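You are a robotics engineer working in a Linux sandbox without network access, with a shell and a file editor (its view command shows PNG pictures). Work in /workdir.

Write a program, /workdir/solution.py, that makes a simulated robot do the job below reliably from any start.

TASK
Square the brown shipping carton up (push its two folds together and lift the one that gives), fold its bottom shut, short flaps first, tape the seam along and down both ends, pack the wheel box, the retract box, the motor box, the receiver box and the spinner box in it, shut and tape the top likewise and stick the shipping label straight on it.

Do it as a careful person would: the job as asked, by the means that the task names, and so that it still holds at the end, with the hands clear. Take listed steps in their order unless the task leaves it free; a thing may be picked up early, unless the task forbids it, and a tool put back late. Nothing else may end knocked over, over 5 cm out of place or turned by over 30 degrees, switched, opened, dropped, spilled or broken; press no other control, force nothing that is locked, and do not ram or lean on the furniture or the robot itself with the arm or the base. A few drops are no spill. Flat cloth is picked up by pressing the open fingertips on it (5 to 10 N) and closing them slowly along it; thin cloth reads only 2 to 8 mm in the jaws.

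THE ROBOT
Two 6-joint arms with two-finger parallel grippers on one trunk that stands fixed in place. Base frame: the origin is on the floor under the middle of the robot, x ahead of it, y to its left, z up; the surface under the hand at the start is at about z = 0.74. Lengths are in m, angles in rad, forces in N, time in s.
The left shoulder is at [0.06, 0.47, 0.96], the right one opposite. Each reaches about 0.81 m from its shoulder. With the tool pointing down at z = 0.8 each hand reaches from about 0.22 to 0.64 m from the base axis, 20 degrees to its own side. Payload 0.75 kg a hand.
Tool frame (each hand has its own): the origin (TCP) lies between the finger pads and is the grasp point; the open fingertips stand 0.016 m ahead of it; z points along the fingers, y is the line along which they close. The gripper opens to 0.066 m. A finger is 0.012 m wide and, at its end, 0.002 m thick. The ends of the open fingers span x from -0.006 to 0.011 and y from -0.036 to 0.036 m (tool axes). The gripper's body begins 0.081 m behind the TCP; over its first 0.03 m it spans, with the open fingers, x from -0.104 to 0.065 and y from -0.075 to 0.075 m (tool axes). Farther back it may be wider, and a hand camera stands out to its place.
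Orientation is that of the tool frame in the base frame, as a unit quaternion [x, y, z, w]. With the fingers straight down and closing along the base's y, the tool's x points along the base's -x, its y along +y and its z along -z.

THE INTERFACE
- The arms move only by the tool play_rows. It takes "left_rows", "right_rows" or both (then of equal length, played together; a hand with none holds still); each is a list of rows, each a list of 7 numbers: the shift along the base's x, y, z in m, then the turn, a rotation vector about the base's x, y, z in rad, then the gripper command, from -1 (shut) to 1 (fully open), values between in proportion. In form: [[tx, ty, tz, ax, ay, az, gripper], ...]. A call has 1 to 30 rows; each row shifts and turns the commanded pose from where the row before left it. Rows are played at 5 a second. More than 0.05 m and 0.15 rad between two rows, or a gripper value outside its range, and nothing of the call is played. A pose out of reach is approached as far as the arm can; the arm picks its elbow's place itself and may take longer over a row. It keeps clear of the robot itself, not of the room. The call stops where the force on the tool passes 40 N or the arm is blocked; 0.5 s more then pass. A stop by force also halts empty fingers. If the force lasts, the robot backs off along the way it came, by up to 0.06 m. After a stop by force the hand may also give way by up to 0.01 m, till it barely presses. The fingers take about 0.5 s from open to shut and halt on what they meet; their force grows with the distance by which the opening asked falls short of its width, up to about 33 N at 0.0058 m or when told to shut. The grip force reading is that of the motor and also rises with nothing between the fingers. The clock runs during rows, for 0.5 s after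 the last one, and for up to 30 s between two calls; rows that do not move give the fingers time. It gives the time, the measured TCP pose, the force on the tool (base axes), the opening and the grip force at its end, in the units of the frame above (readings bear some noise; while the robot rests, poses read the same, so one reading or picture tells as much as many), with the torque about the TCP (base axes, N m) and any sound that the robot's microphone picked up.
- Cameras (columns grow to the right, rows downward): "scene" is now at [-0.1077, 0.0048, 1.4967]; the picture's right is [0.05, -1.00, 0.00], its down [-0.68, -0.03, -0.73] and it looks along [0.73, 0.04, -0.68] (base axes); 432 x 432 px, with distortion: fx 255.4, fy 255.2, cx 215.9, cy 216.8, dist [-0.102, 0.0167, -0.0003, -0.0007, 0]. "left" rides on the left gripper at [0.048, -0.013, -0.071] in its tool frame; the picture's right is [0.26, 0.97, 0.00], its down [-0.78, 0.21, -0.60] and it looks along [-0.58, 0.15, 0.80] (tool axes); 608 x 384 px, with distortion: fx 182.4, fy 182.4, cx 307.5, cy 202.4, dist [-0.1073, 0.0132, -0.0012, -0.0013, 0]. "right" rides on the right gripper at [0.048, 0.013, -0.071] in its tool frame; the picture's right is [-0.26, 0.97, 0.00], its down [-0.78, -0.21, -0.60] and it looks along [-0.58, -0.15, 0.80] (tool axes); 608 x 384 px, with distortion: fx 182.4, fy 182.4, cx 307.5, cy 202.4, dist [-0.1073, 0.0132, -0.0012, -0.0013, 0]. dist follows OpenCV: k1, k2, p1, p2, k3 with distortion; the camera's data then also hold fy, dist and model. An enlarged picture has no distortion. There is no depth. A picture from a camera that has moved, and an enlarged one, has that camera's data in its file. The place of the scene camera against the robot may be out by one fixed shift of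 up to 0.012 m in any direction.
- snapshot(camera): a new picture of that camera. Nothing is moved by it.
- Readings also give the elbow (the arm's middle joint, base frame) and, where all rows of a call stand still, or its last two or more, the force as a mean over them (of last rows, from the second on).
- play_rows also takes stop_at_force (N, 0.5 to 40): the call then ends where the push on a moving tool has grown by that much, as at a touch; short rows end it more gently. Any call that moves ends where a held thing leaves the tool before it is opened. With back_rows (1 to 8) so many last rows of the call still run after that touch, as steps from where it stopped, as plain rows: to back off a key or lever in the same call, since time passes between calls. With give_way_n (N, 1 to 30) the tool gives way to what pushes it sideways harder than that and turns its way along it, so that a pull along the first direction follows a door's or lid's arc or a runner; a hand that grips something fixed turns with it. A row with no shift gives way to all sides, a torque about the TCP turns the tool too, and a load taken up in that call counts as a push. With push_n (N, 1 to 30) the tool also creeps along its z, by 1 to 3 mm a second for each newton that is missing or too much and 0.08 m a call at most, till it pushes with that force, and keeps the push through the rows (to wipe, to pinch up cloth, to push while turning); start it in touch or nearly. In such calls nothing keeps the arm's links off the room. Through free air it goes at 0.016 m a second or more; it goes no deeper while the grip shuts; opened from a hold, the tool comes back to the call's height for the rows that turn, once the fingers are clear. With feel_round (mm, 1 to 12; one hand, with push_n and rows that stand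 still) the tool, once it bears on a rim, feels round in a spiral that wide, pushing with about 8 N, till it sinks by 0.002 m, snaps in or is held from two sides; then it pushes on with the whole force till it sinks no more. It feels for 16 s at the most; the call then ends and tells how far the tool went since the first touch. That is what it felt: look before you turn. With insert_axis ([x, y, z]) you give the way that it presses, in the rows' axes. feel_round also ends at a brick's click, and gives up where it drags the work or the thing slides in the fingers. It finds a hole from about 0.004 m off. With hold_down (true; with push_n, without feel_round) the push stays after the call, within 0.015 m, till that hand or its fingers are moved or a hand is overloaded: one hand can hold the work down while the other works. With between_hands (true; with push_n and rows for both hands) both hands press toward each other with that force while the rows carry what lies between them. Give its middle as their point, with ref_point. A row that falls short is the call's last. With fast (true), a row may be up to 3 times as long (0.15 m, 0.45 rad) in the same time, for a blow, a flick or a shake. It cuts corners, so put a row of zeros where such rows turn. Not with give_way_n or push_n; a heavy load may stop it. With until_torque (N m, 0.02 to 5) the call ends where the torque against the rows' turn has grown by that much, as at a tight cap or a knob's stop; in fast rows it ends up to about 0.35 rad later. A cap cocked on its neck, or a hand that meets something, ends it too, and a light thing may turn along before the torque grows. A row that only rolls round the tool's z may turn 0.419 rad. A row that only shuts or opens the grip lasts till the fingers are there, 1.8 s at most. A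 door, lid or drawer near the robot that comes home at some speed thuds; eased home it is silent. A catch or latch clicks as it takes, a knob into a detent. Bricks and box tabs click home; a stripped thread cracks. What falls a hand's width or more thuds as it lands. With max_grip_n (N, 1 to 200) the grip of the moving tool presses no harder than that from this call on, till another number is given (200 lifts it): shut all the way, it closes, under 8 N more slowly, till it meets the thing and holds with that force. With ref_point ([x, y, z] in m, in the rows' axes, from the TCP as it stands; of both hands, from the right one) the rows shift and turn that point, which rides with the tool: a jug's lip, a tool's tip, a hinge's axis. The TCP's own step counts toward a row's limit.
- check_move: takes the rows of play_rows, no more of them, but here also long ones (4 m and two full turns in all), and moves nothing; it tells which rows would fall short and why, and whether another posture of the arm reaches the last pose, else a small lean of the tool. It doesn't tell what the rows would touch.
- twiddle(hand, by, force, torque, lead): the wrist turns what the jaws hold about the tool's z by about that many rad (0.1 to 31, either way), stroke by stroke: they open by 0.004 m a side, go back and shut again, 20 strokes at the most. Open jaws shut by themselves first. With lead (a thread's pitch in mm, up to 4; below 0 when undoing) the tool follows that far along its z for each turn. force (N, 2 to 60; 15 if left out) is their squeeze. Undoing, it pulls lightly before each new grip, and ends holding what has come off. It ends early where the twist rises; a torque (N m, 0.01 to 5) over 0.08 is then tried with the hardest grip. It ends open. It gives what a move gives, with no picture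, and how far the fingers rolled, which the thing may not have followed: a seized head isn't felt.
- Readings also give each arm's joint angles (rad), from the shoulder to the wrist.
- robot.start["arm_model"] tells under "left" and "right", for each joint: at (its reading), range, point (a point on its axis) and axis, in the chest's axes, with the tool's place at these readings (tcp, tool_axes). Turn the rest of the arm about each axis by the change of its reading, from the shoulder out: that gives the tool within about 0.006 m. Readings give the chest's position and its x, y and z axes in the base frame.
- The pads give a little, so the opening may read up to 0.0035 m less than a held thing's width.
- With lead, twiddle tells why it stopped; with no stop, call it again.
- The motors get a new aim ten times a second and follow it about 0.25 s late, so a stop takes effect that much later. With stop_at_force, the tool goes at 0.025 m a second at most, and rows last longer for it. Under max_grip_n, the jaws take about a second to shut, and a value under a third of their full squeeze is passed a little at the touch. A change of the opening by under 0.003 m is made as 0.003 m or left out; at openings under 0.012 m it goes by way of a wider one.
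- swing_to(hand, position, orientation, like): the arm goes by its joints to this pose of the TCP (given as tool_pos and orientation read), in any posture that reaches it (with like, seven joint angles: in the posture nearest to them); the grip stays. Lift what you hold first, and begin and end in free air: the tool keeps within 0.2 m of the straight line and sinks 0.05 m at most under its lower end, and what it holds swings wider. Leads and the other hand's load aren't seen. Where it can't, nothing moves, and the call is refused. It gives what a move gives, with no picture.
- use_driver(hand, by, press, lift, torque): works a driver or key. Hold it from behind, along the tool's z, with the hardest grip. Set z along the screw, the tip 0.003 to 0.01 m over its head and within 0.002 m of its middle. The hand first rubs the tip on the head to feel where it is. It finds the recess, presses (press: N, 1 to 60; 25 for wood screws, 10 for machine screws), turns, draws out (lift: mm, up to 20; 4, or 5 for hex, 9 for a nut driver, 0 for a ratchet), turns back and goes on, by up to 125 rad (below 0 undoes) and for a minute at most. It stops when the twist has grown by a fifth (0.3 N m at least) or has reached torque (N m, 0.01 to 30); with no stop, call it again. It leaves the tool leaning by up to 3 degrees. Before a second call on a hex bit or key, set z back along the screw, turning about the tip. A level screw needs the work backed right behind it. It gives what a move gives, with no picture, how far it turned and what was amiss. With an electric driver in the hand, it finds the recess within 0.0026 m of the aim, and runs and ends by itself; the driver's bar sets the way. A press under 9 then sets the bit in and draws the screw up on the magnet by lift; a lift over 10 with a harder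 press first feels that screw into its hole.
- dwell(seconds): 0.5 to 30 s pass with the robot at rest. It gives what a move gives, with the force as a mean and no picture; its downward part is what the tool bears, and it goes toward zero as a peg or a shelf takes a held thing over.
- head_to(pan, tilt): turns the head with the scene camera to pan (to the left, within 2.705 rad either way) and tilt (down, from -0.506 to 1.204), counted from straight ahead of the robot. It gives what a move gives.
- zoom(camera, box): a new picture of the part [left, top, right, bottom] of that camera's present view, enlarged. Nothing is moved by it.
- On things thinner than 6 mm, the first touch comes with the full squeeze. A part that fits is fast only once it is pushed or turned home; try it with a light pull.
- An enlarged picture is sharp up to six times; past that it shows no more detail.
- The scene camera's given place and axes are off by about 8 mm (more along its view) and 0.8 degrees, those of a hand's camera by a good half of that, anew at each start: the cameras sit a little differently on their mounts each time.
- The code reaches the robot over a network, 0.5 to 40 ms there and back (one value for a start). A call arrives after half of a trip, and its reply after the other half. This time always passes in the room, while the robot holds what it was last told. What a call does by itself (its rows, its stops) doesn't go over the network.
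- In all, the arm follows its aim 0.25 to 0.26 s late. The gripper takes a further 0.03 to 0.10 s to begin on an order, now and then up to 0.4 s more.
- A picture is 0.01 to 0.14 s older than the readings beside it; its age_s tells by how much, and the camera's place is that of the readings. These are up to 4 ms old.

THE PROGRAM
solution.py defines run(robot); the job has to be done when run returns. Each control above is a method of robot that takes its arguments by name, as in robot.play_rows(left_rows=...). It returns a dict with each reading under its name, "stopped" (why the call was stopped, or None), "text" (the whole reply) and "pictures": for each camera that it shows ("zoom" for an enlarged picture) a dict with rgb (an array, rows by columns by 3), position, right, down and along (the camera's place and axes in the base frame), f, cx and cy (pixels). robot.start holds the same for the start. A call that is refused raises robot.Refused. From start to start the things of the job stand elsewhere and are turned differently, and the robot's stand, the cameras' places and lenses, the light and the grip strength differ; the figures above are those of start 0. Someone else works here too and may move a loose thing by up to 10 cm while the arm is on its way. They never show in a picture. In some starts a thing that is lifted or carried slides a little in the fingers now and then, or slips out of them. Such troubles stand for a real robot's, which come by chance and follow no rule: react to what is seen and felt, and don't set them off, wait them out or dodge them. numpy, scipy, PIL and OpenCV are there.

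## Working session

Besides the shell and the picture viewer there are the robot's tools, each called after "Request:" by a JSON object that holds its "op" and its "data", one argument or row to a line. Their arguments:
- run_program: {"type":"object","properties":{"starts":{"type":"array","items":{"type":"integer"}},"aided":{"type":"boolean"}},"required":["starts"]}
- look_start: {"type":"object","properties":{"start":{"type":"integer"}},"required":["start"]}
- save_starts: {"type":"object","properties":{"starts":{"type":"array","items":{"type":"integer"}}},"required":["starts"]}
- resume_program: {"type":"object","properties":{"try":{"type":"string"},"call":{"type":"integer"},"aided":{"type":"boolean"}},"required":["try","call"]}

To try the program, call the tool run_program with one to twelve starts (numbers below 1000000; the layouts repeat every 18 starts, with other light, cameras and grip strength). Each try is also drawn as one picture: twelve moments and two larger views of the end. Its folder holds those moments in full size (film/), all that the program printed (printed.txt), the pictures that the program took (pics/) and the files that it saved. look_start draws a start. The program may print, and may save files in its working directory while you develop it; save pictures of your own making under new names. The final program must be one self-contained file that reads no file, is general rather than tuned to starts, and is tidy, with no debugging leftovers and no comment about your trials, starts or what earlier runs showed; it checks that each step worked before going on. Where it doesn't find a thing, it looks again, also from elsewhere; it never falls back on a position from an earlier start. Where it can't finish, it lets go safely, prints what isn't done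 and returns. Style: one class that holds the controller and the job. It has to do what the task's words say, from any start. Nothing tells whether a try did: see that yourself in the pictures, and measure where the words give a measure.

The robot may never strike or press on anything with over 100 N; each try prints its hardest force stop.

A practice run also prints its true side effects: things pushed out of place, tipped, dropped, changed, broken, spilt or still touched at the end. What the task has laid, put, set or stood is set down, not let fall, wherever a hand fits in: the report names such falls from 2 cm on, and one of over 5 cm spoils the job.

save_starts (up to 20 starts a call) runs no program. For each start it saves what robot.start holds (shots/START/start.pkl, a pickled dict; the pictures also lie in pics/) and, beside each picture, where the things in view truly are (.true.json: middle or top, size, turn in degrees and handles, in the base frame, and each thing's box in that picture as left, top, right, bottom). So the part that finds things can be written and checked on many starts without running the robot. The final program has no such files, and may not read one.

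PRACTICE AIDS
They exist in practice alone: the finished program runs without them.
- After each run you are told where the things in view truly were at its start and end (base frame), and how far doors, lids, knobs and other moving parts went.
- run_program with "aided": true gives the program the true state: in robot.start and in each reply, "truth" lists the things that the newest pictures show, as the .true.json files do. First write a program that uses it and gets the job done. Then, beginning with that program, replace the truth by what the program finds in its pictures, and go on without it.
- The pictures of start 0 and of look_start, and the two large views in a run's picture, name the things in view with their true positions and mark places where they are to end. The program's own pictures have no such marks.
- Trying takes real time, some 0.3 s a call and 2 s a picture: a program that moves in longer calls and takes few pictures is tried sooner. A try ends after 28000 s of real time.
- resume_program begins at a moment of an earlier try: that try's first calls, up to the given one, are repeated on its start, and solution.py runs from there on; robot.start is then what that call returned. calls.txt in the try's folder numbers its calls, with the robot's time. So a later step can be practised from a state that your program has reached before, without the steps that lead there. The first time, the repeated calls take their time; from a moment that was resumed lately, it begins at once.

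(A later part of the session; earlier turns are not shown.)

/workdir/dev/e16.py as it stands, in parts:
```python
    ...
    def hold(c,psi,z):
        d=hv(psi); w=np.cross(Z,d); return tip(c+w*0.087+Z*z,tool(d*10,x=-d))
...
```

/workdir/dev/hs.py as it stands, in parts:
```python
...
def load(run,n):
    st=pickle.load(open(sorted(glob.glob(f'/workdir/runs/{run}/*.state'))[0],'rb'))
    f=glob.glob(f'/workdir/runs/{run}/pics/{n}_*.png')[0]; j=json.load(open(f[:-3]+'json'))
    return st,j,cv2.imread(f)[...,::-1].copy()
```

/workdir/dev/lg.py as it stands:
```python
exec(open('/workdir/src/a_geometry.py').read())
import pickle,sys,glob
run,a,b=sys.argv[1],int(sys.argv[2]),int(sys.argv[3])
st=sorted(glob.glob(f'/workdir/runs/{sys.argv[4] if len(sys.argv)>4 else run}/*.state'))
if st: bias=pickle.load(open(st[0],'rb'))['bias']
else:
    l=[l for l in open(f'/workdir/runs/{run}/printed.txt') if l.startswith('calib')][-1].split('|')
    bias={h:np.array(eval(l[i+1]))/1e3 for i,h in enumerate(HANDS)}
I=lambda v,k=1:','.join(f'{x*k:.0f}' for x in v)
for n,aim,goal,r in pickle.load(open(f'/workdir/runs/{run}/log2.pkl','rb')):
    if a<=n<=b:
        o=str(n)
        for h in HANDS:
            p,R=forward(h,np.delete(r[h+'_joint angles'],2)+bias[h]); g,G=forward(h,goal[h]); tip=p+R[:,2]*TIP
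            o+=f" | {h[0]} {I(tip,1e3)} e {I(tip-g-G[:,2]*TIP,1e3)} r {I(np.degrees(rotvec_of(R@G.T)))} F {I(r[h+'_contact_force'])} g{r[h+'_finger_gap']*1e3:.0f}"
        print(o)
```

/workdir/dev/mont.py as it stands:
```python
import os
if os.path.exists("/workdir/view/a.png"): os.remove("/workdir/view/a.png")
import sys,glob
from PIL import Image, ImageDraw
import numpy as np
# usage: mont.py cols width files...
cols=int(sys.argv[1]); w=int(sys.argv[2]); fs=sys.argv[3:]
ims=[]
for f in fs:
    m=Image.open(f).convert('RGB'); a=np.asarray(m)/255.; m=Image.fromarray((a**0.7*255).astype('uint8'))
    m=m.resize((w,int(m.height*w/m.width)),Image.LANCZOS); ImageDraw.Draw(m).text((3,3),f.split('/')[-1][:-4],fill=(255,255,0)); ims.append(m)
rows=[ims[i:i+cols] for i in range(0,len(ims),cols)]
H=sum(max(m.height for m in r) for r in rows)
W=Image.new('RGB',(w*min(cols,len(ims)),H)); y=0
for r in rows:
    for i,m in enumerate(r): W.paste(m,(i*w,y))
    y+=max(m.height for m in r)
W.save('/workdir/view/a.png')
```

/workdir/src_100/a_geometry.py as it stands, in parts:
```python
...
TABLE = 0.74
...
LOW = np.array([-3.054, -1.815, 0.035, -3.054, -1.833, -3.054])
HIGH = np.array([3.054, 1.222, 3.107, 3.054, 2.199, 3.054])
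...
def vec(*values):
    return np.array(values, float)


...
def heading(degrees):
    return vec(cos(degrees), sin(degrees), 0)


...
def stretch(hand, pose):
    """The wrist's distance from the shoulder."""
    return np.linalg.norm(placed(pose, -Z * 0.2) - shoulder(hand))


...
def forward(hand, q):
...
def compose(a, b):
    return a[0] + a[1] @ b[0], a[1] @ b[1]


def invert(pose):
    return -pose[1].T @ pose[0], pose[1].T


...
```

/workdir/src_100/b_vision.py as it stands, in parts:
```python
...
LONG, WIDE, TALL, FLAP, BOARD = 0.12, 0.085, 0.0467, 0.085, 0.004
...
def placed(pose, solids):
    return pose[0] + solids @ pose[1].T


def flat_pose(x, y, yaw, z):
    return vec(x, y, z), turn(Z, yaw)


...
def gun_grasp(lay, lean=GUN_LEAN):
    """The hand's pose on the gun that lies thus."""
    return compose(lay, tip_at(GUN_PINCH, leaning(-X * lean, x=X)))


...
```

```bash
cd /workdir && sed -n '/SAVED 19stow/,$p' runs/100_start56/printed.txt | cut -c1-170 | head -24; sed -n '60,140p' dev/dv.py | cut -c1-260
```

```text
SAVED 19stow 519 t 612
   [522] f75 see1 q0.86 366,64,42,89 u -14,-1,-17,3: ktf=-16 ftf=-15 lbf=90 lw=92 rbf=90 true 366,68,793 yaw 42
   [590] f76 see3 q0.84 342,70,32,89 u 55,91,46,90: ktf=46 ftf=53 ltf=89 lw=92 rtf=91 in 340,71,748 yaw 32
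SAVED 20fold 590 t 693
   [592] f77 see1 q1.00 343,70,32,89 u 55,91,46,90: kbf=90 ktf=46 ftf=53 lbf=90 ltf=89 lw=92 rtf=91 in 340,71,748 yaw 32
   [599] f78 see1 q0.99 343,68,32,89 u 90,90,90,90: ktf=88 fbf=90 ftf=90 lbf=90 ltf=90 lw=92 rtf=91 in 340,70,748 yaw 32
SAVED 21hold 599 t 705
  <623 play_rows> heard: rip
  <633 play_rows> heard: rip
  <639 play_rows> heard: rip
  <640 play_rows> heard: rip
  <641 play_rows> heard: rip, rip
  <642 play_rows> heard: rip, rip
  <646 play_rows> heard: rip
  <648 play_rows> heard: rip
  <649 play_rows> heard: snap, rip
  <650 play_rows> stopped in row 4 (left hand): the force on the tool passed its limit at 40 N (the readings are from after the stop); the commanded pose is now the measu
Trouble: a move was cut short (stopped in row 4 (left hand): the force on the tool passed its limit at 40 N (the readings are from after the stop); the commanded pose is 
  <652 play_rows> stopped in row 4 (left hand): the force on the tool passed its limit at 40 N (the readings are from after the stop); the commanded pose is now the measu
Trouble: a move was cut short (stopped in row 4 (left hand): the force on the tool passed its limit at 40 N (the readings are from after the stop); the commanded pose is 
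  <654 play_rows> stopped in row 4 (left hand): the force on the tool passed its limit at 40 N (the readings are from after the stop); the commanded pose is now the measu
Trouble: a move was cut short (stopped in row 4 (left hand): the force on the tool passed its limit at 40 N (the readings are from after the stop); the commanded pose is 
  <656 play_rows> stopped in row 4 (left hand): the force on the tool passed its limit at 40 N (the readings are from after the stop); the commanded pose is now the measu
Trouble: a move was cut short (stopped in row 4 (left hand): the force on the tool passed its limit at 40 N (the readings are from after the stop); the commanded pose is 
    def survey(s,cameras=CAMERAS,**k):
        try: return Packer.survey(s,cameras,**k)
        finally: s.flaps(f'[{s.n}] f{_K[0]} see{len(cameras)} q{LASTQ[0]:.2f} {I(s.place*vec(1e3,1e3,1,1))} u {I(s.upper)}')
    def balance(s,v): return v if DRY else Packer.balance(s,v)
    def adjust(s,v):
        q=Packer.adjust(s,v); print('calib',round(q,2),I(s.place*vec(1e3,1e3,1,1)),'|',' | '.join(I(s.bias[h],1e3) for h in HANDS),'|',I(s.slip['scene'],1e3),s.true_carton()); return q
    def roll(s,*marks,**k):
        for m in marks:
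            r=Packer.roll(s,m,**k)
            if s.verbose: gunline(s,I(m),True)
        return r
    def thing(s,name,tag=''):
        t=s.T.get(name); print('   ',tag,name,{k:v for k,v in t.items() if k in('centre','top','yaw','tilt')} if t else None); return t
def run(robot):
    S=[]
    try: main(robot,S)
    except Exception: print(('DRY ' if DRY else '')+traceback.format_exc()[-(900 if DRY else 500):])
    if S and not DRY: pickle.dump(S[0].log,open('log2.pkl','wb'))
    print(' '*3000)
```

```bash
cd /workdir && cat dev/full.py dev/p1.py | cut -c1-330; cat dev/mk.sh; grep -n "def gun_layers" -B1 -A22 src/b_vision.py | cut -c1-200
```

```text
STEPS=['calibrate','slide_flat','pop_open','stand_up','twist_square','start_short_flaps','fold_short_flaps','carry','crease_long_flaps','hold_long_flaps','tape_seam','roll_over','flare_long_flaps','stow_box','fold_top','stick_label']
def wrapstep(name):
    f=getattr(Dev,name)
    def g(s,*a,**k):
        r=f(s,*a,**k); s.v['k']=s.v.get('k',0)+1
        if name=='stow_box': boxline(s,a[0],'stowed')
        if name=='stick_label': labline(s,'end')
        if name in('stick_label',): s.peek(s.middle(),0.4,f'{name}{s.v["k"]}')
        s.save(f'{s.v["k"]:02d}{name.split("_")[0]}'); return r
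    setattr(Dev,name,g)
for _n in STEPS: wrapstep(_n)
def job(s,first=0,last=99):
    steps=sum(s.plan().values(),[])
    for step in steps[first:last]:
        if DRY: step[0](*step[1:])
        elif not s.attempt(*step): print('GAVE UP'); s.let_go(); return
    print('ALL DONE')
_ts=Dev.tape_shows
def ts(s,view,marks):
    far=marks[0][0]>0; r=_ts(s,view,marks)
    if not DRY:
        Image.fromarray((np.clip(view['rgb'],0,1)*255).astype(np.uint8)).save(f'tape{s.n}.jpg')
        print('   tape', 'far' if far else 'near', ''.join('#' if b else '.' for b in _ts(s,view,[((1 if far else -1)*0.124,-k/1e3) for k in range(5,90,5)])), 'ok' if r.all() else ''.join('#' if b else '.' for b in r), s.strips)
    return r|DRY
Dev.tape_shows=ts
if DRY:
    Dev.span=lambda s:(0.41 if s.jaws['left']<0 and s.target('right')[0][2]<0.82 else 0.39); _i=Dev.insist
    Dev.insist=lambda s,a,d,f:(a(),d())
    _tw=Dev.pop_open
if DRY:
    def _ta(s): s.stance,s.place,s.upper,s.lower=s.expected[-1]
    Dev.tell_apart=_ta
    Dev.roller_place=lambda s:vec(-110,5)*(1 if s.v.setdefault('rp',0)>=0 else 1) if s.target('left')[0][0]<0.36 else vec(136,-45)
def boxline(s,name,tag='',snap=True):
    if snap: s.look('scene')
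    t=s.T.get(name+' box')
    if not t: return
    c,d,W=s.axes(); p=vec(*t['centre'])
    print(f"[{s.n}] {tag} {name} {I(p,1e3)} yaw {t['yaw']} tilt {t['tilt']} | s,w {I([(p-c)@d,(p-c)@W],1e3)} age {s.n-t['n']} g {s.gap('right')*1e3:.0f} hand {I(s.pose('right')[0],1e3)} e {I(s.miss('right')[:3],1e3)} T {I(s.trim['right'],1e3)}")
_fb=Dev.fit_box
def fb(s,name,view,g,sp):
    x,q=_fb(s,name,view,g,sp); t=s.T.get(name+' box')
    if t: print(f"   f{_K[0]} {name} {view['camera']} q{q:.2f} err {I(x[:2]-t['centre'][:2],1e3)} {wrap(x[2]-t['yaw'],90):.0f} z {(x[3]-t['centre'][2])*1e3:.0f}")
    return x,q
Dev.fit_box=fb
if DRY:
    exec(open('/workdir/dev/q2.py').read().split('\n',1)[1].split("if __name")[0].replace('import json','import json,glob')); L=layout(5); L['receiver'][0]=0.5
    Dev.find_box=lambda s,n:np.r_[L[n],TABLE+BOXES[n][2]/2]; Dev.gap=lambda s,h:(0.05 if h=="right" else 0.022) if s.jaws[h]<0 else 0.066; BOXES={k:np.r_[v[0],0.05,v[2]] for k,v in BOXES.items()}
if DRY: Dev.find_label=lambda s:flat_pose(0.52,0.465,0,0.815)
def labline(s,tag=''):
    s.look('scene'); t=s.T.get('shipping label'); c,d,W=s.axes()
    if t: p=vec(*t['centre'])-c; print(f"[{s.n}] {tag} label s,w,z {I([p@d,p@W,p[2]-s.top()],1e3)} yaw {wrap(t['yaw']+90-s.place[2],180):.0f} tilt {t['tilt']} ft {t.get('foot_top_z')} age {s.n-t['n']} e {I(s.miss('left')[:3],1e3)} F {I(s.now['left_contact_force'])}")
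#!/bin/bash
# usage: mk.sh main.py [state]   builds the dev solution and dry-runs it
cd /workdir; cat src/[a-y]_*.py dev/dv.py dev/g.py "$1" > solution.py; python3 dev/dry.py $2
44-
45:def gun_layers():
46-    """The tape gun's coloured parts: origin in the roller, z along it, the handle towards -x."""
47-    handle = np.tile(block(vec(-0.2355, 0.0335, 0), X * 0.121, Y * 0.022, Z * 0.028), (6, 1))
48-    ribbon = np.tile(slab(vec(-0.06, 0.085, -0.024), vec(-0.006, -0.008, -0.024), Z * 0.048, X * 0.001), (6, 1))
49-    return [(np.array([handle, disc(ROLL + Z * 0.025, 0.038, 0.001)]), ['gun']),
50-            (np.array([handle, disc(ROLL, 0.055, 0.048), ribbon]), ['gun', 'tape'])]
51-
52-
53-def gun_grasp(lay, lean=GUN_LEAN):
54-    """The hand's pose on the gun that lies thus."""
55-    return compose(lay, tip_at(GUN_PINCH, leaning(-X * lean, x=X)))
56-
57-
58-def cramped(lay):
59-    """Whether the gun that lies thus is too near the trunk for the leaning hand."""
60-    return placed(lay, GUN_PINCH)[0] < 0.365
61-
62-
63-def alike(lay, other):
64-    return np.linalg.norm(placed(lay, GUN_CENTRE) - placed(other, GUN_CENTRE)) < 0.02 and lay[1][:, 0] @ other[1][:, 0] > cos(10)
65-
66-
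67-def box_layers(name):
```

```bash
cd /workdir && cat dev/g.py | cut -c1-400; cat > dev/fe.py <<'E'
# roller place along/up and force during far-end steps, from the log (nominal gun pose)
import sys,glob,pickle,re
for f in ['a_geometry','b_vision']: exec(open(f'/workdir/src/{f}.py').read())
run=sys.argv[1]; a,b=int(sys.argv[2]),int(sys.argv[3])
sts=sorted(glob.glob(f'/workdir/runs/{run}/*hold.state')); st=[pickle.load(open(f,'rb')) for f in sts]; st=[s for s in st if s['n']<=a][-1]
lay=flat_pose(0,0,0,0); gun=invert(gun_grasp(lay)); c=vec(*st['place'][:2],0); d=heading(st['place'][2]); W=heading(st['place'][2]+90)
top=TABLE+(2*BOARD+2*TALL+2*BOARD if st['stance']=='upright' else 0.1907)
I=lambda v,k=1:','.join(f'{x*k:.0f}' for x in v)
for n,aim,goal,r in pickle.load(open(f'/workdir/runs/{run}/log2.pkl','rb')):
    if a<=n<=b:
        P=compose(forward('left',np.delete(r['left_joint angles'],2)+st['bias']['left']),gun); G=compose(forward('left',goal['left']),gun); F=np.array(r['left_contact_force'])
        sl=lambda P:np.degrees(np.arctan2(-P[1][2,0],-P[1][:,0]@d))
        print(n,'at',I([(P[0]-c)@d,P[0][2]-top,(P[0]-c)@W],1e3),f'{sl(P):.0f} goal',I([(G[0]-c)@d,G[0][2]-top],1e3),f'{sl(G):.0f} F',I([F@d,F[2]]),f"str {stretch('left',forward('left',goal['left'])):.3f}")
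E
python dev/fe.py 100_start55 643 654; echo; python dev/fe.py 100_start55 882 896;  echo; python dev/fe.py 100_start56 640 654
```

```text
def truegun(s,snap=True):
    """Gun frame from the truth."""
    if snap: s.look('scene')
    t=s.T.get('red tape gun'); G=compose(s.pose('left'),s.gun)
    if DRY or not t or t['n']<s.n-1: return G
    def res(v):
        R=spin(v)@G[1]; hx=np.hypot(*R[:2,0])
        return np.r_[(R@vec(-0.094,-0.017,0)-vec(*t['handles'][0])+t['centre'])/0.0004,(np.degrees(np.arccos(R[2,2]))-t['tilt'])/0.3,wrap(bearing(R[:,0])-t['yaw'])/0.3*min(1,hx*2)]
    R=spin(least_squares(res,np.zeros(3)).x)@G[1]; return vec(*t['centre'])+R@vec(0.1415,-0.0505,0),R
def gunline(s,tag='',snap=False):
    G=truegun(s,snap); c,d,W=s.axes(); p=G[0]-c; h=-G[1][:,0]; e=G[0]-compose(s.pose('left'),s.gun)[0]
    print(f"[{s.n}] {tag} | s {p@d*1e3:.0f} w {p@W*1e3:.0f} z {(p[2]-s.top())*1e3:.0f} phi {np.degrees(np.arctan2(h[2],h@d)):.0f} tau {-np.degrees(np.arcsin(G[1][2,2])):.1f} yaw {np.degrees(np.arcsin(G[1][:,2]@d)):.1f} err {I([e@d,e@W,e[2]],1e3)} g {s.gap('left')*1e3:.0f}")
if DRY:
    Dev.find_gun=Dev.fit_gun=lambda s,*c:(vec(0.595,0.28,0.769),np.eye(3)); _g=Dev.gap; Dev.gap=lambda s,h:0.022 if s.jaws[h]<-0.9 else _g(s,h)
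def runno(): return 0 if DRY else int(os.getcwd().split('/')[-1][:3])
if DRY: FRICTION=FRICTION*0
def farpeek(s,name):
    c,d,W=s.axes(); s.travel(left=(c+d*0.22+W*0.02+Z*(s.top()+0.03),leaning(W*15,x=d))); s.peek(c+d*0.124+Z*(s.top()-0.03),0.2,name,'left'); s.park('left')
643 at -111,10,8 101 goal -104,16 102 F -1,1 str 0.485
644 at -81,8,5 100 goal -86,10 100 F -5,5 str 0.470
645 at -40,8,5 90 goal -45,8 90 F -4,6 str 0.442
646 at 27,6,4 74 goal 31,7 75 F -2,4 str 0.432
647 at 98,1,3 48 goal 99,5 50 F -4,2 str 0.478
648 at 134,-2,8 41 goal 129,16 40 F -7,-4 str 0.516
649 at 143,-3,4 32 goal 145,5 32 F -9,-3 str 0.537
650 at 139,-11,5 22 goal 145,-12 24 F -6,-2 str 0.549
651 at 133,-5,5 17 goal 141,-14 20 F -5,0 str 0.553
652 at 133,-5,5 16 goal 133,-18 20 F 19,-2 str 0.546
653 at 133,-5,4 13 goal 133,-28 18 F 1,4 str 0.550
654 at 133,-6,4 13 goal 133,-28 18 F 1,3 str 0.550

882 at 106,4,14 50 goal 106,6 51 F -5,2 str 0.467
883 at 143,-1,18 43 goal 136,15 41 F -7,-5 str 0.500
884 at 151,-3,16 33 goal 151,3 33 F -7,-4 str 0.518
885 at 147,-12,16 24 goal 151,-14 25 F -8,-2 str 0.529
886 at 140,-11,15 19 goal 147,-17 21 F -3,-2 str 0.533
887 at 138,-20,18 19 goal 140,-21 21 F 14,-7 str 0.527
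888 at 136,-28,16 18 goal 138,-32 19 F -1,-2 str 0.529
889 at 136,-38,16 18 goal 136,-40 19 F 7,-1 str 0.527
890 at 135,-44,16 18 goal 136,-48 19 F -1,-0 str 0.527
891 at 134,-42,16 29 goal 138,-41 31 F 11,-9 str 0.506
892 at 133,-41,16 36 goal 138,-40 37 F 10,-7 str 0.494
893 at 132,-40,16 42 goal 138,-39 43 F 9,-7 str 0.483
894 at 133,-40,16 48 goal 138,-37 49 F 8,-6 str 0.472
895 at 135,-39,16 54 goal 137,-36 55 F 9,-6 str 0.461
896 at 138,-37,15 61 goal 136,-35 61 F 7,-6 str 0.451

640 at -38,14,26 91 goal -43,13 91 F -1,6 str 0.452
641 at 30,13,25 74 goal 35,13 76 F -4,3 str 0.463
642 at 105,6,26 50 goal 103,10 51 F -8,0 str 0.531
643 at 139,2,27 41 goal 134,17 41 F -13,-7 str 0.574
644 at 150,-1,24 33 goal 150,6 34 F -14,-5 str 0.596
645 at 146,-10,25 29 goal 150,-11 30 F 2,-2 str 0.602
646 at 135,-14,29 24 goal 143,-13 26 F -7,-3 str 0.603
647 at 130,-22,28 24 goal 135,-17 26 F 21,-8 str 0.597
648 at 127,-28,26 23 goal 129,-28 24 F 6,-1 str 0.596
649 at 127,-40,26 23 goal 127,-36 23 F -8,-2 str 0.596
650 at 129,-69,32 26 goal 179,-39 46 F -11,-3 str 0.580
651 at 130,-69,32 26 goal 129,-69 26 F -13,-2 str 0.593
652 at 122,-55,44 23 goal 94,91 26 F -11,-3 str 0.573
653 at 123,-56,44 23 goal 122,-55 23 F -2,-3 str 0.590
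654 at 115,-53,54 21 goal 87,103 23 F -1,-3 str 0.570
```

```bash
cd /workdir && python - <<'E'
import sys,glob,pickle,re
for f in ['a_geometry','b_vision']: exec(open(f'/workdir/src/{f}.py').read())
np.set_printoptions(precision=2,suppress=True,linewidth=200)
st=pickle.load(open('/workdir/runs/100_start56/21hold.state','rb')); print(st['bias']['left'],LOW,HIGH)
for n,aim,goal,r in pickle.load(open('/workdir/runs/100_start56/log2.pkl','rb')):
    if 644<=n<=658: print(n,np.delete(r['left_joint angles'],2),goal['left']-st['bias']['left'],r['left_tool_pos'],r['left_contact_force'],round(r['clock'],1))
E
python dev/mont.py 2 500 $(ls runs/100_start56/film/*.png | tail -2); ls runs/100_start56/film; sed -n '/^def arm_angles/,/^def steps/p' src/a_geometry.py | head -70
```

```text
[ 0.   -0.    0.    0.01 -0.01 -0.01] [-3.05 -1.81  0.04 -3.05 -1.83 -3.05] [3.05 1.22 3.11 3.05 2.2  3.05]
644 [ 0.12  1.04  0.51  1.14  1.7  -0.43] [ 0.12  1.    0.55  1.13  1.69 -0.44] [0.5985, 0.221, 0.9842] [-18.3, 2.5, -5.1] 768.2
645 [ 0.11  1.18  0.35  1.2   1.74 -0.34] [ 0.11  1.13  0.43  1.18  1.73 -0.39] [0.6052, 0.2253, 0.9616] [2.7, -0.9, -2.5] 769.4
646 [ 0.11  1.24  0.31  1.25  1.77 -0.31] [ 0.1   1.19  0.39  1.23  1.75 -0.36] [0.6017, 0.2246, 0.9448] [-9.4, 2.7, -3.1] 770.5
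647 [ 0.11  1.17  0.48  1.24  1.73 -0.41] [ 0.11  1.12  0.54  1.22  1.71 -0.44] [0.598, 0.2226, 0.9363] [24.3, 0.9, -8.4] 771.2
648 [ 0.11  1.16  0.54  1.25  1.71 -0.45] [ 0.11  1.15  0.55  1.24  1.71 -0.45] [0.597, 0.223, 0.9289] [5.7, 2.9, -0.9] 772.1
649 [ 0.1   1.18  0.55  1.26  1.71 -0.47] [ 0.11  1.17  0.55  1.25  1.71 -0.46] [0.5974, 0.2245, 0.9143] [-12.8, 4.9, -2.0] 773.0
650 [ 0.12  1.16  0.61  1.18  1.67 -0.53] [ 0.15  0.87  0.78  0.99  1.54 -0.65] [0.5926, 0.22, 0.8961] [-14.5, 1.8, -3.1] 774.1
651 [ 0.12  1.16  0.61  1.18  1.67 -0.53] [ 0.12  1.16  0.61  1.18  1.67 -0.53] [0.5934, 0.2212, 0.8967] [-15.8, 1.4, -1.9] 775.5
652 [ 0.11  1.13  0.66  1.19  1.69 -0.49] [ 0.12  0.75  0.86  1.2   1.73 -0.38] [0.5868, 0.227, 0.9011] [-14.0, 2.0, -2.8] 776.6
653 [ 0.11  1.13  0.66  1.18  1.69 -0.5 ] [ 0.11  1.13  0.66  1.19  1.69 -0.49] [0.5872, 0.2271, 0.9009] [-2.7, 0.0, -3.2] 778.0
654 [ 0.11  1.12  0.7   1.18  1.7  -0.49] [ 0.11  0.74  0.89  1.21  1.75 -0.34] [0.5801, 0.2298, 0.896] [-1.7, 0.5, -2.9] 779.1
655 [ 0.11  1.12  0.7   1.18  1.7  -0.49] [ 0.11  1.12  0.7   1.18  1.7  -0.49] [0.5801, 0.2298, 0.8959] [-1.9, 1.5, -2.7] 780.4
656 [ 0.11  1.1   0.74  1.18  1.71 -0.47] [ 0.11  0.74  0.89  1.21  1.77 -0.31] [0.5735, 0.2315, 0.8947] [-6.2, 0.5, -3.4] 781.5
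657 [ 0.11  1.1   0.74  1.18  1.71 -0.47] [ 0.11  1.1   0.74  1.18  1.71 -0.47] [0.5735, 0.2312, 0.8945] [-6.5, 0.6, -3.3] 782.9
658 [ 0.09  1.02  0.82  1.18  1.74 -0.45] [ 0.11  0.75  0.89  1.21  1.79 -0.27] [0.5655, 0.2413, 0.9245] [-13.4, -0.1, -3.3] 784.2
00_0s.png
01_44s.png
02_82s.png
03_148s.png
04_212s.png
05_331s.png
06_429s.png
07_514s.png
08_548s.png
09_612s.png
10_679s.png
11_784s.png
def arm_angles(hand, pose):
    """The three joint angles that bring the wrist to its place for a pose, or towards it."""
    upper, kink = np.hypot(0.0596, 0.3), np.arctan2(0.0596, 0.3)
    w = placed(pose, -Z * 0.2) - shoulder(hand)
    d = np.clip(np.linalg.norm(w), 0.05, upper + 0.2995)
    return vec(-SIDE[hand] * np.arctan2(w[1], w[0]),
               np.arctan2(np.hypot(w[0], w[1]), w[2]) - np.arccos((upper**2 + d * d - 0.09) / (2 * upper * d)) - kink,
               np.pi - np.arccos((upper**2 + 0.09 - d * d) / (0.6 * upper)) + kink)


def inverse(hand, pose):
    """Joint angles for a pose, with the wrist bent down; None if out of reach."""
    s, q = -SIDE[hand], arm_angles(hand, pose)
    M = (spin(Z * s * q[0]) @ spin(Y * (q[1] + q[2]))).T @ pose[1]
    q = np.r_[q, s * np.arctan2(M[1, 2], M[0, 2]), np.arccos(np.clip(M[2, 2], -1, 1)), s * np.arctan2(M[2, 1], -M[2, 0])]
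    return q if stretch(hand, pose) < 0.6053 and np.all(q > LOW + 0.02) and np.all(q < HIGH - 0.02) else None


def offset(a, b):
    """Shift and turn from pose a to pose b."""
    return np.r_[b[0] - a[0], rotvec_of(b[1] @ a[1].T)]


def jacobian(hand, q):
    here = forward(hand, q)
    return np.column_stack([offset(here, forward(hand, q + d)) for d in np.eye(6) * 1e-4]) * 1e4


def between(a, b, t):
    d = offset(a, b) * t
    return a[0] + d[:3], spin(d[3:]) @ a[1]


def steps(a, b, shift, angle):
```

View /workdir/view/a.png

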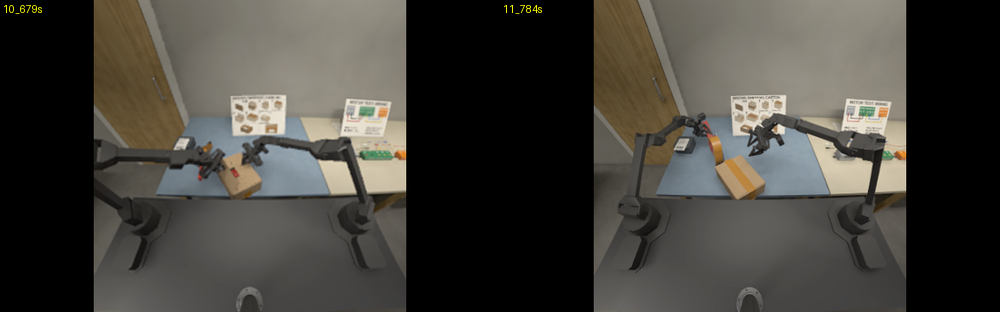

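```bash
cd /workdir && for s in 50 51 53 58 59 57; do echo "== $s: $(sed -n '/SAVED 2.hold/,$p' runs/100_start$s/printed.txt | grep 'heard\|tape [fn]' | sed 's/ play_rows> heard://; s/^ *//' | tr '\n' ' ' | cut -c1-700)"; done; python dev/fe.py 100_start50 677 690; python dev/fe.py 100_start59 700 713; grep -n "gun\b" runs/100_start50/printed.txt | head -3
```

```text
== 50: <659 rip <662 rip <669 rip <675 rip <676 rip <677 rip, rip <678 rip, rip <679 rip <682 rip <683 rip <685 rip <686 snap, rip <688 snap tape far ################# ok [True] tape near ########....##### ok [True] 
== 51: <657 rip <659 rip <660 rip <673 rip <674 rip <675 rip, rip <676 rip, rip <677 rip <680 rip <681 rip <683 rip <685 snap, rip <687 snap tape far ################# ok [True] tape near #######....###### ok [True] 
== 53: <749 rip <752 rip <759 rip <765 rip <766 rip <767 rip, rip <768 rip <769 rip <772 rip <775 rip <777 snap, rip <779 snap tape far .################ ok [True] tape near ################# ok [True] 
== 58: <653 rip <656 rip <663 rip <669 rip <670 rip <671 rip, rip <672 rip, rip <676 rip <679 rip <680 snap, rip <682 snap tape far ################# ok [True] tape near ################# ok [True] 
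== 59: <685 rip <694 snap, rip <701 rip <702 rip <703 rip, rip <704 rip, rip <708 snap, rip <711 snap, rip <713 snap <761 rip <763 rip <764 rip <778 rip <779 rip <780 rip, rip <781 rip, rip <785 rip <787 rip <789 snap, rip <791 snap tape far .################ ok [False, True] tape near ################# ok [False, True] 
== 57: <621 rip <624 rip <631 rip <637 rip <638 rip <639 rip, rip <640 rip, rip <641 rip <644 rip <645 rip <648 rip <653 snap tape far ################# ok [True] tape near ################# ok [True] 
677 at 26,7,12 73 goal 32,6 75 F -2,6 str 0.441
678 at 99,1,12 49 goal 99,5 50 F -6,2 str 0.491
679 at 135,-3,14 41 goal 129,14 40 F -8,-5 str 0.529
680 at 143,-8,13 32 goal 144,4 32 F -11,-4 str 0.550
681 at 140,-15,13 22 goal 145,-13 24 F -11,-2 str 0.562
682 at 134,-16,13 19 goal 141,-15 20 F -7,-2 str 0.566
683 at 132,-26,15 19 goal 134,-19 20 F 19,-8 str 0.561
684 at 130,-30,14 17 goal 132,-29 18 F -4,-2 str 0.563
685 at 129,-38,15 17 goal 130,-37 18 F 15,-5 str 0.561
686 at 129,-46,15 18 goal 129,-45 18 F 5,-1 str 0.561
687 at 167,-51,14 43 goal 174,-42 45 F 11,-6 str 0.535
688 at 120,36,181 74 goal 122,34 75 F 4,-3 str 0.363
689 at 119,35,182 74 goal 122,34 75 F 4,-2 str 0.363
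690 at 119,35,183 74 goal 122,34 75 F 3,-4 str 0.363
700 at -109,16,34 101 goal -104,19 102 F -5,-1 str 0.520
701 at -84,14,30 101 goal -86,16 100 F -6,6 str 0.507
702 at -42,15,30 91 goal -44,14 90 F -4,7 str 0.479
703 at 25,16,32 74 goal 33,15 75 F -2,4 str 0.469
704 at 103,6,32 50 goal 101,14 50 F -5,-1 str 0.513
705 at 131,6,33 40 goal 132,17 40 F -8,-3 str 0.548
706 at 145,-1,34 32 goal 148,6 32 F -10,-5 str 0.569
707 at 144,-12,34 23 goal 148,-11 24 F -10,-3 str 0.580
708 at 136,-14,34 19 goal 145,-13 20 F -7,-2 str 0.584
709 at 134,-24,36 19 goal 136,-17 20 F 18,-9 str 0.577
710 at 133,-28,35 17 goal 134,-28 18 F -3,-1 str 0.580
711 at 133,-35,34 17 goal 133,-36 18 F -1,-0 str 0.579
712 at 169,-46,33 43 goal 177,-39 45 F 11,-5 str 0.553
713 at 119,42,198 75 goal 123,38 75 F 4,-1 str 0.385
```

```bash
cd /workdir && python dev/mont.py 4 330 $(for s in 50 58 59 57; do ls -v runs/100_start$s/tape*.jpg | tail -2 | head -1; done) $(for s in 50 58 59 57; do ls -v runs/100_start$s/tape*.jpg | tail -1; done)
```

```text
(no output)
```

View /workdir/view/a.png

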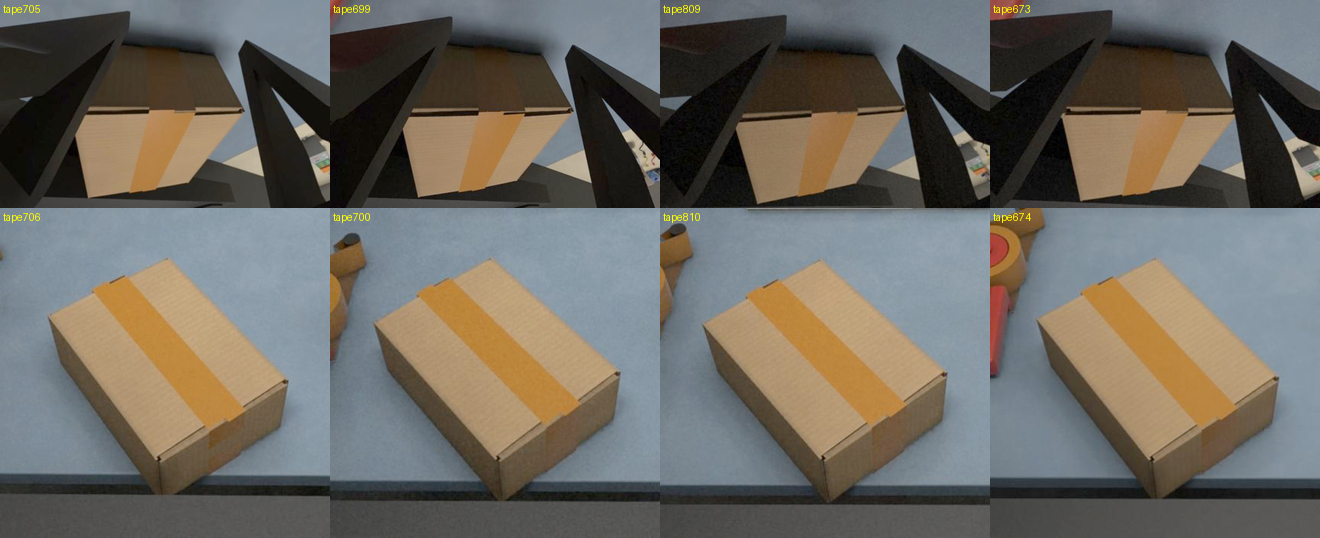

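```bash
cd /workdir && grep 'leant\|OOR' runs/100_start52/printed.txt | cut -c1-220; python dev/lg.py 100_start52 745 764 | cut -d'|' -f1,2; grep -c leant runs/09*/printed.txt runs/100*/printed.txt | grep -v ':0'; grep -h 'leant' runs/09*/printed.txt | cut -c1-140 | head; python - <<'E'
import glob,pickle
for f in ['a_geometry','b_vision']: exec(open(f'/workdir/src/{f}.py').read())
st=pickle.load(open('/workdir/runs/100_start52/01calibrate.state','rb'))
for n,aim,goal,r in pickle.load(open('/workdir/runs/100_start52/log2.pkl','rb')):
    if n in(750,751,752,753,756,761): P=forward('left',np.delete(r['left_joint angles'],2)+st['bias']['left']); print(n,'wrist',placed(P,-Z*0.2).round(3),'elbow',r['left_elbow'],P[1].round(2).tolist(),r['left_joint angles'])
E
```

```text
  <751 play_rows> left hand OOR: row 1 (row 1: the arm would meet the robot's body; short by 0.007 m and 0.035 rad) / the left wrist leant on something, up to 20 N
  <752 play_rows> the left wrist leant on something, up to 23 N
  <753 play_rows> the left wrist leant on something, up to 6 N
  <761 play_rows> left hand OOR: row 6 (row 6: the arm would meet the robot's body; short by 0.009 m and 0.0 rad)
746 | l 327,395,974 e -21,-95,39 r 64,-60,-64 F 0,0,4 g27 
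747 | l 345,488,941 e -2,-2,7 r 0,2,-1 F 1,2,3 g27 
750 | l 344,491,821 e -3,0,6 r -0,2,-0 F -2,-1,7 g27 
751 | l 345,492,822 e -2,1,8 r -0,1,0 F -3,0,12 g27 
752 | l 349,495,824 e 2,4,10 r -1,0,1 F -6,1,17 g27 
753 | l 350,493,823 e 3,2,9 r -1,0,0 F -4,-3,16 g27 
754 | l 350,492,823 e 3,1,9 r -1,0,0 F -6,0,14 g27 
755 | l 390,474,823 e 4,7,8 r 8,-4,-1 F -16,4,-5 g27 
756 | l 392,475,825 e 6,7,10 r 2,-2,1 F -14,3,7 g27 
757 | l 391,470,826 e 5,2,11 r 1,-2,-0 F -4,2,5 g27 
758 | l 391,466,825 e 5,-1,11 r 2,-2,-1 F -2,-1,3 g27 
759 | l 391,466,824 e 5,-1,10 r 1,-2,-1 F 1,0,-0 g27 
760 | l 390,468,823 e 5,0,9 r -0,-1,-0 F 2,-0,1 g1 
761 | l 352,476,828 e 76,6,-27 r 2,-2,0 F 13,-3,-1 g0 
762 | l 333,456,961 e 57,-13,-36 r 0,4,-1 F -2,-1,-4 g0 
763 | l 398,393,894 e 84,324,-40 r -45,11,91 F -5,3,1 g0 
764 | l 371,60,894 e 58,-9,-39 r -1,3,-2 F -2,8,2 g0 
runs/100_start52/printed.txt:3
750 wrist [0.165 0.601 0.871] elbow [0.199, 0.648, 1.166] [[0.52, 0.21, 0.83], [0.85, -0.11, -0.51], [-0.02, 0.97, -0.23]] [-0.908, 0.634, 0.0, 2.705, 1.761, 1.388, 1.438]
751 wrist [0.165 0.601 0.871] elbow [0.199, 0.648, 1.166] [[0.52, 0.2, 0.83], [0.86, -0.1, -0.51], [-0.02, 0.97, -0.23]] [-0.909, 0.635, 0.0, 2.705, 1.766, 1.396, 1.433]
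752 wrist [0.166 0.601 0.868] elbow [0.2008, 0.649, 1.1631] [[0.5, 0.18, 0.85], [0.87, -0.09, -0.49], [-0.01, 0.98, -0.2]] [-0.902, 0.648, 0.0, 2.7, 1.789, 1.424, 1.424]
753 wrist [0.169 0.602 0.867] elbow [0.204, 0.6491, 1.1621] [[0.51, 0.18, 0.84], [0.86, -0.09, -0.5], [-0.01, 0.98, -0.2]] [-0.894, 0.654, 0.0, 2.691, 1.782, 1.426, 1.429]
756 wrist [0.208 0.58  0.867] elbow [0.2398, 0.608, 1.1651] [[0.5, 0.15, 0.85], [0.86, -0.13, -0.49], [0.04, 0.98, -0.2]] [-0.653, 0.639, 0.0, 2.649, 2.028, 1.456, 1.442]
761 wrist [0.169 0.582 0.868] elbow [0.219, 0.639, 1.1599] [[0.51, 0.14, 0.85], [0.86, -0.13, -0.49], [0.05, 0.98, -0.19]] [-0.815, 0.663, 0.0, 2.737, 1.878, 1.473, 1.318]
```

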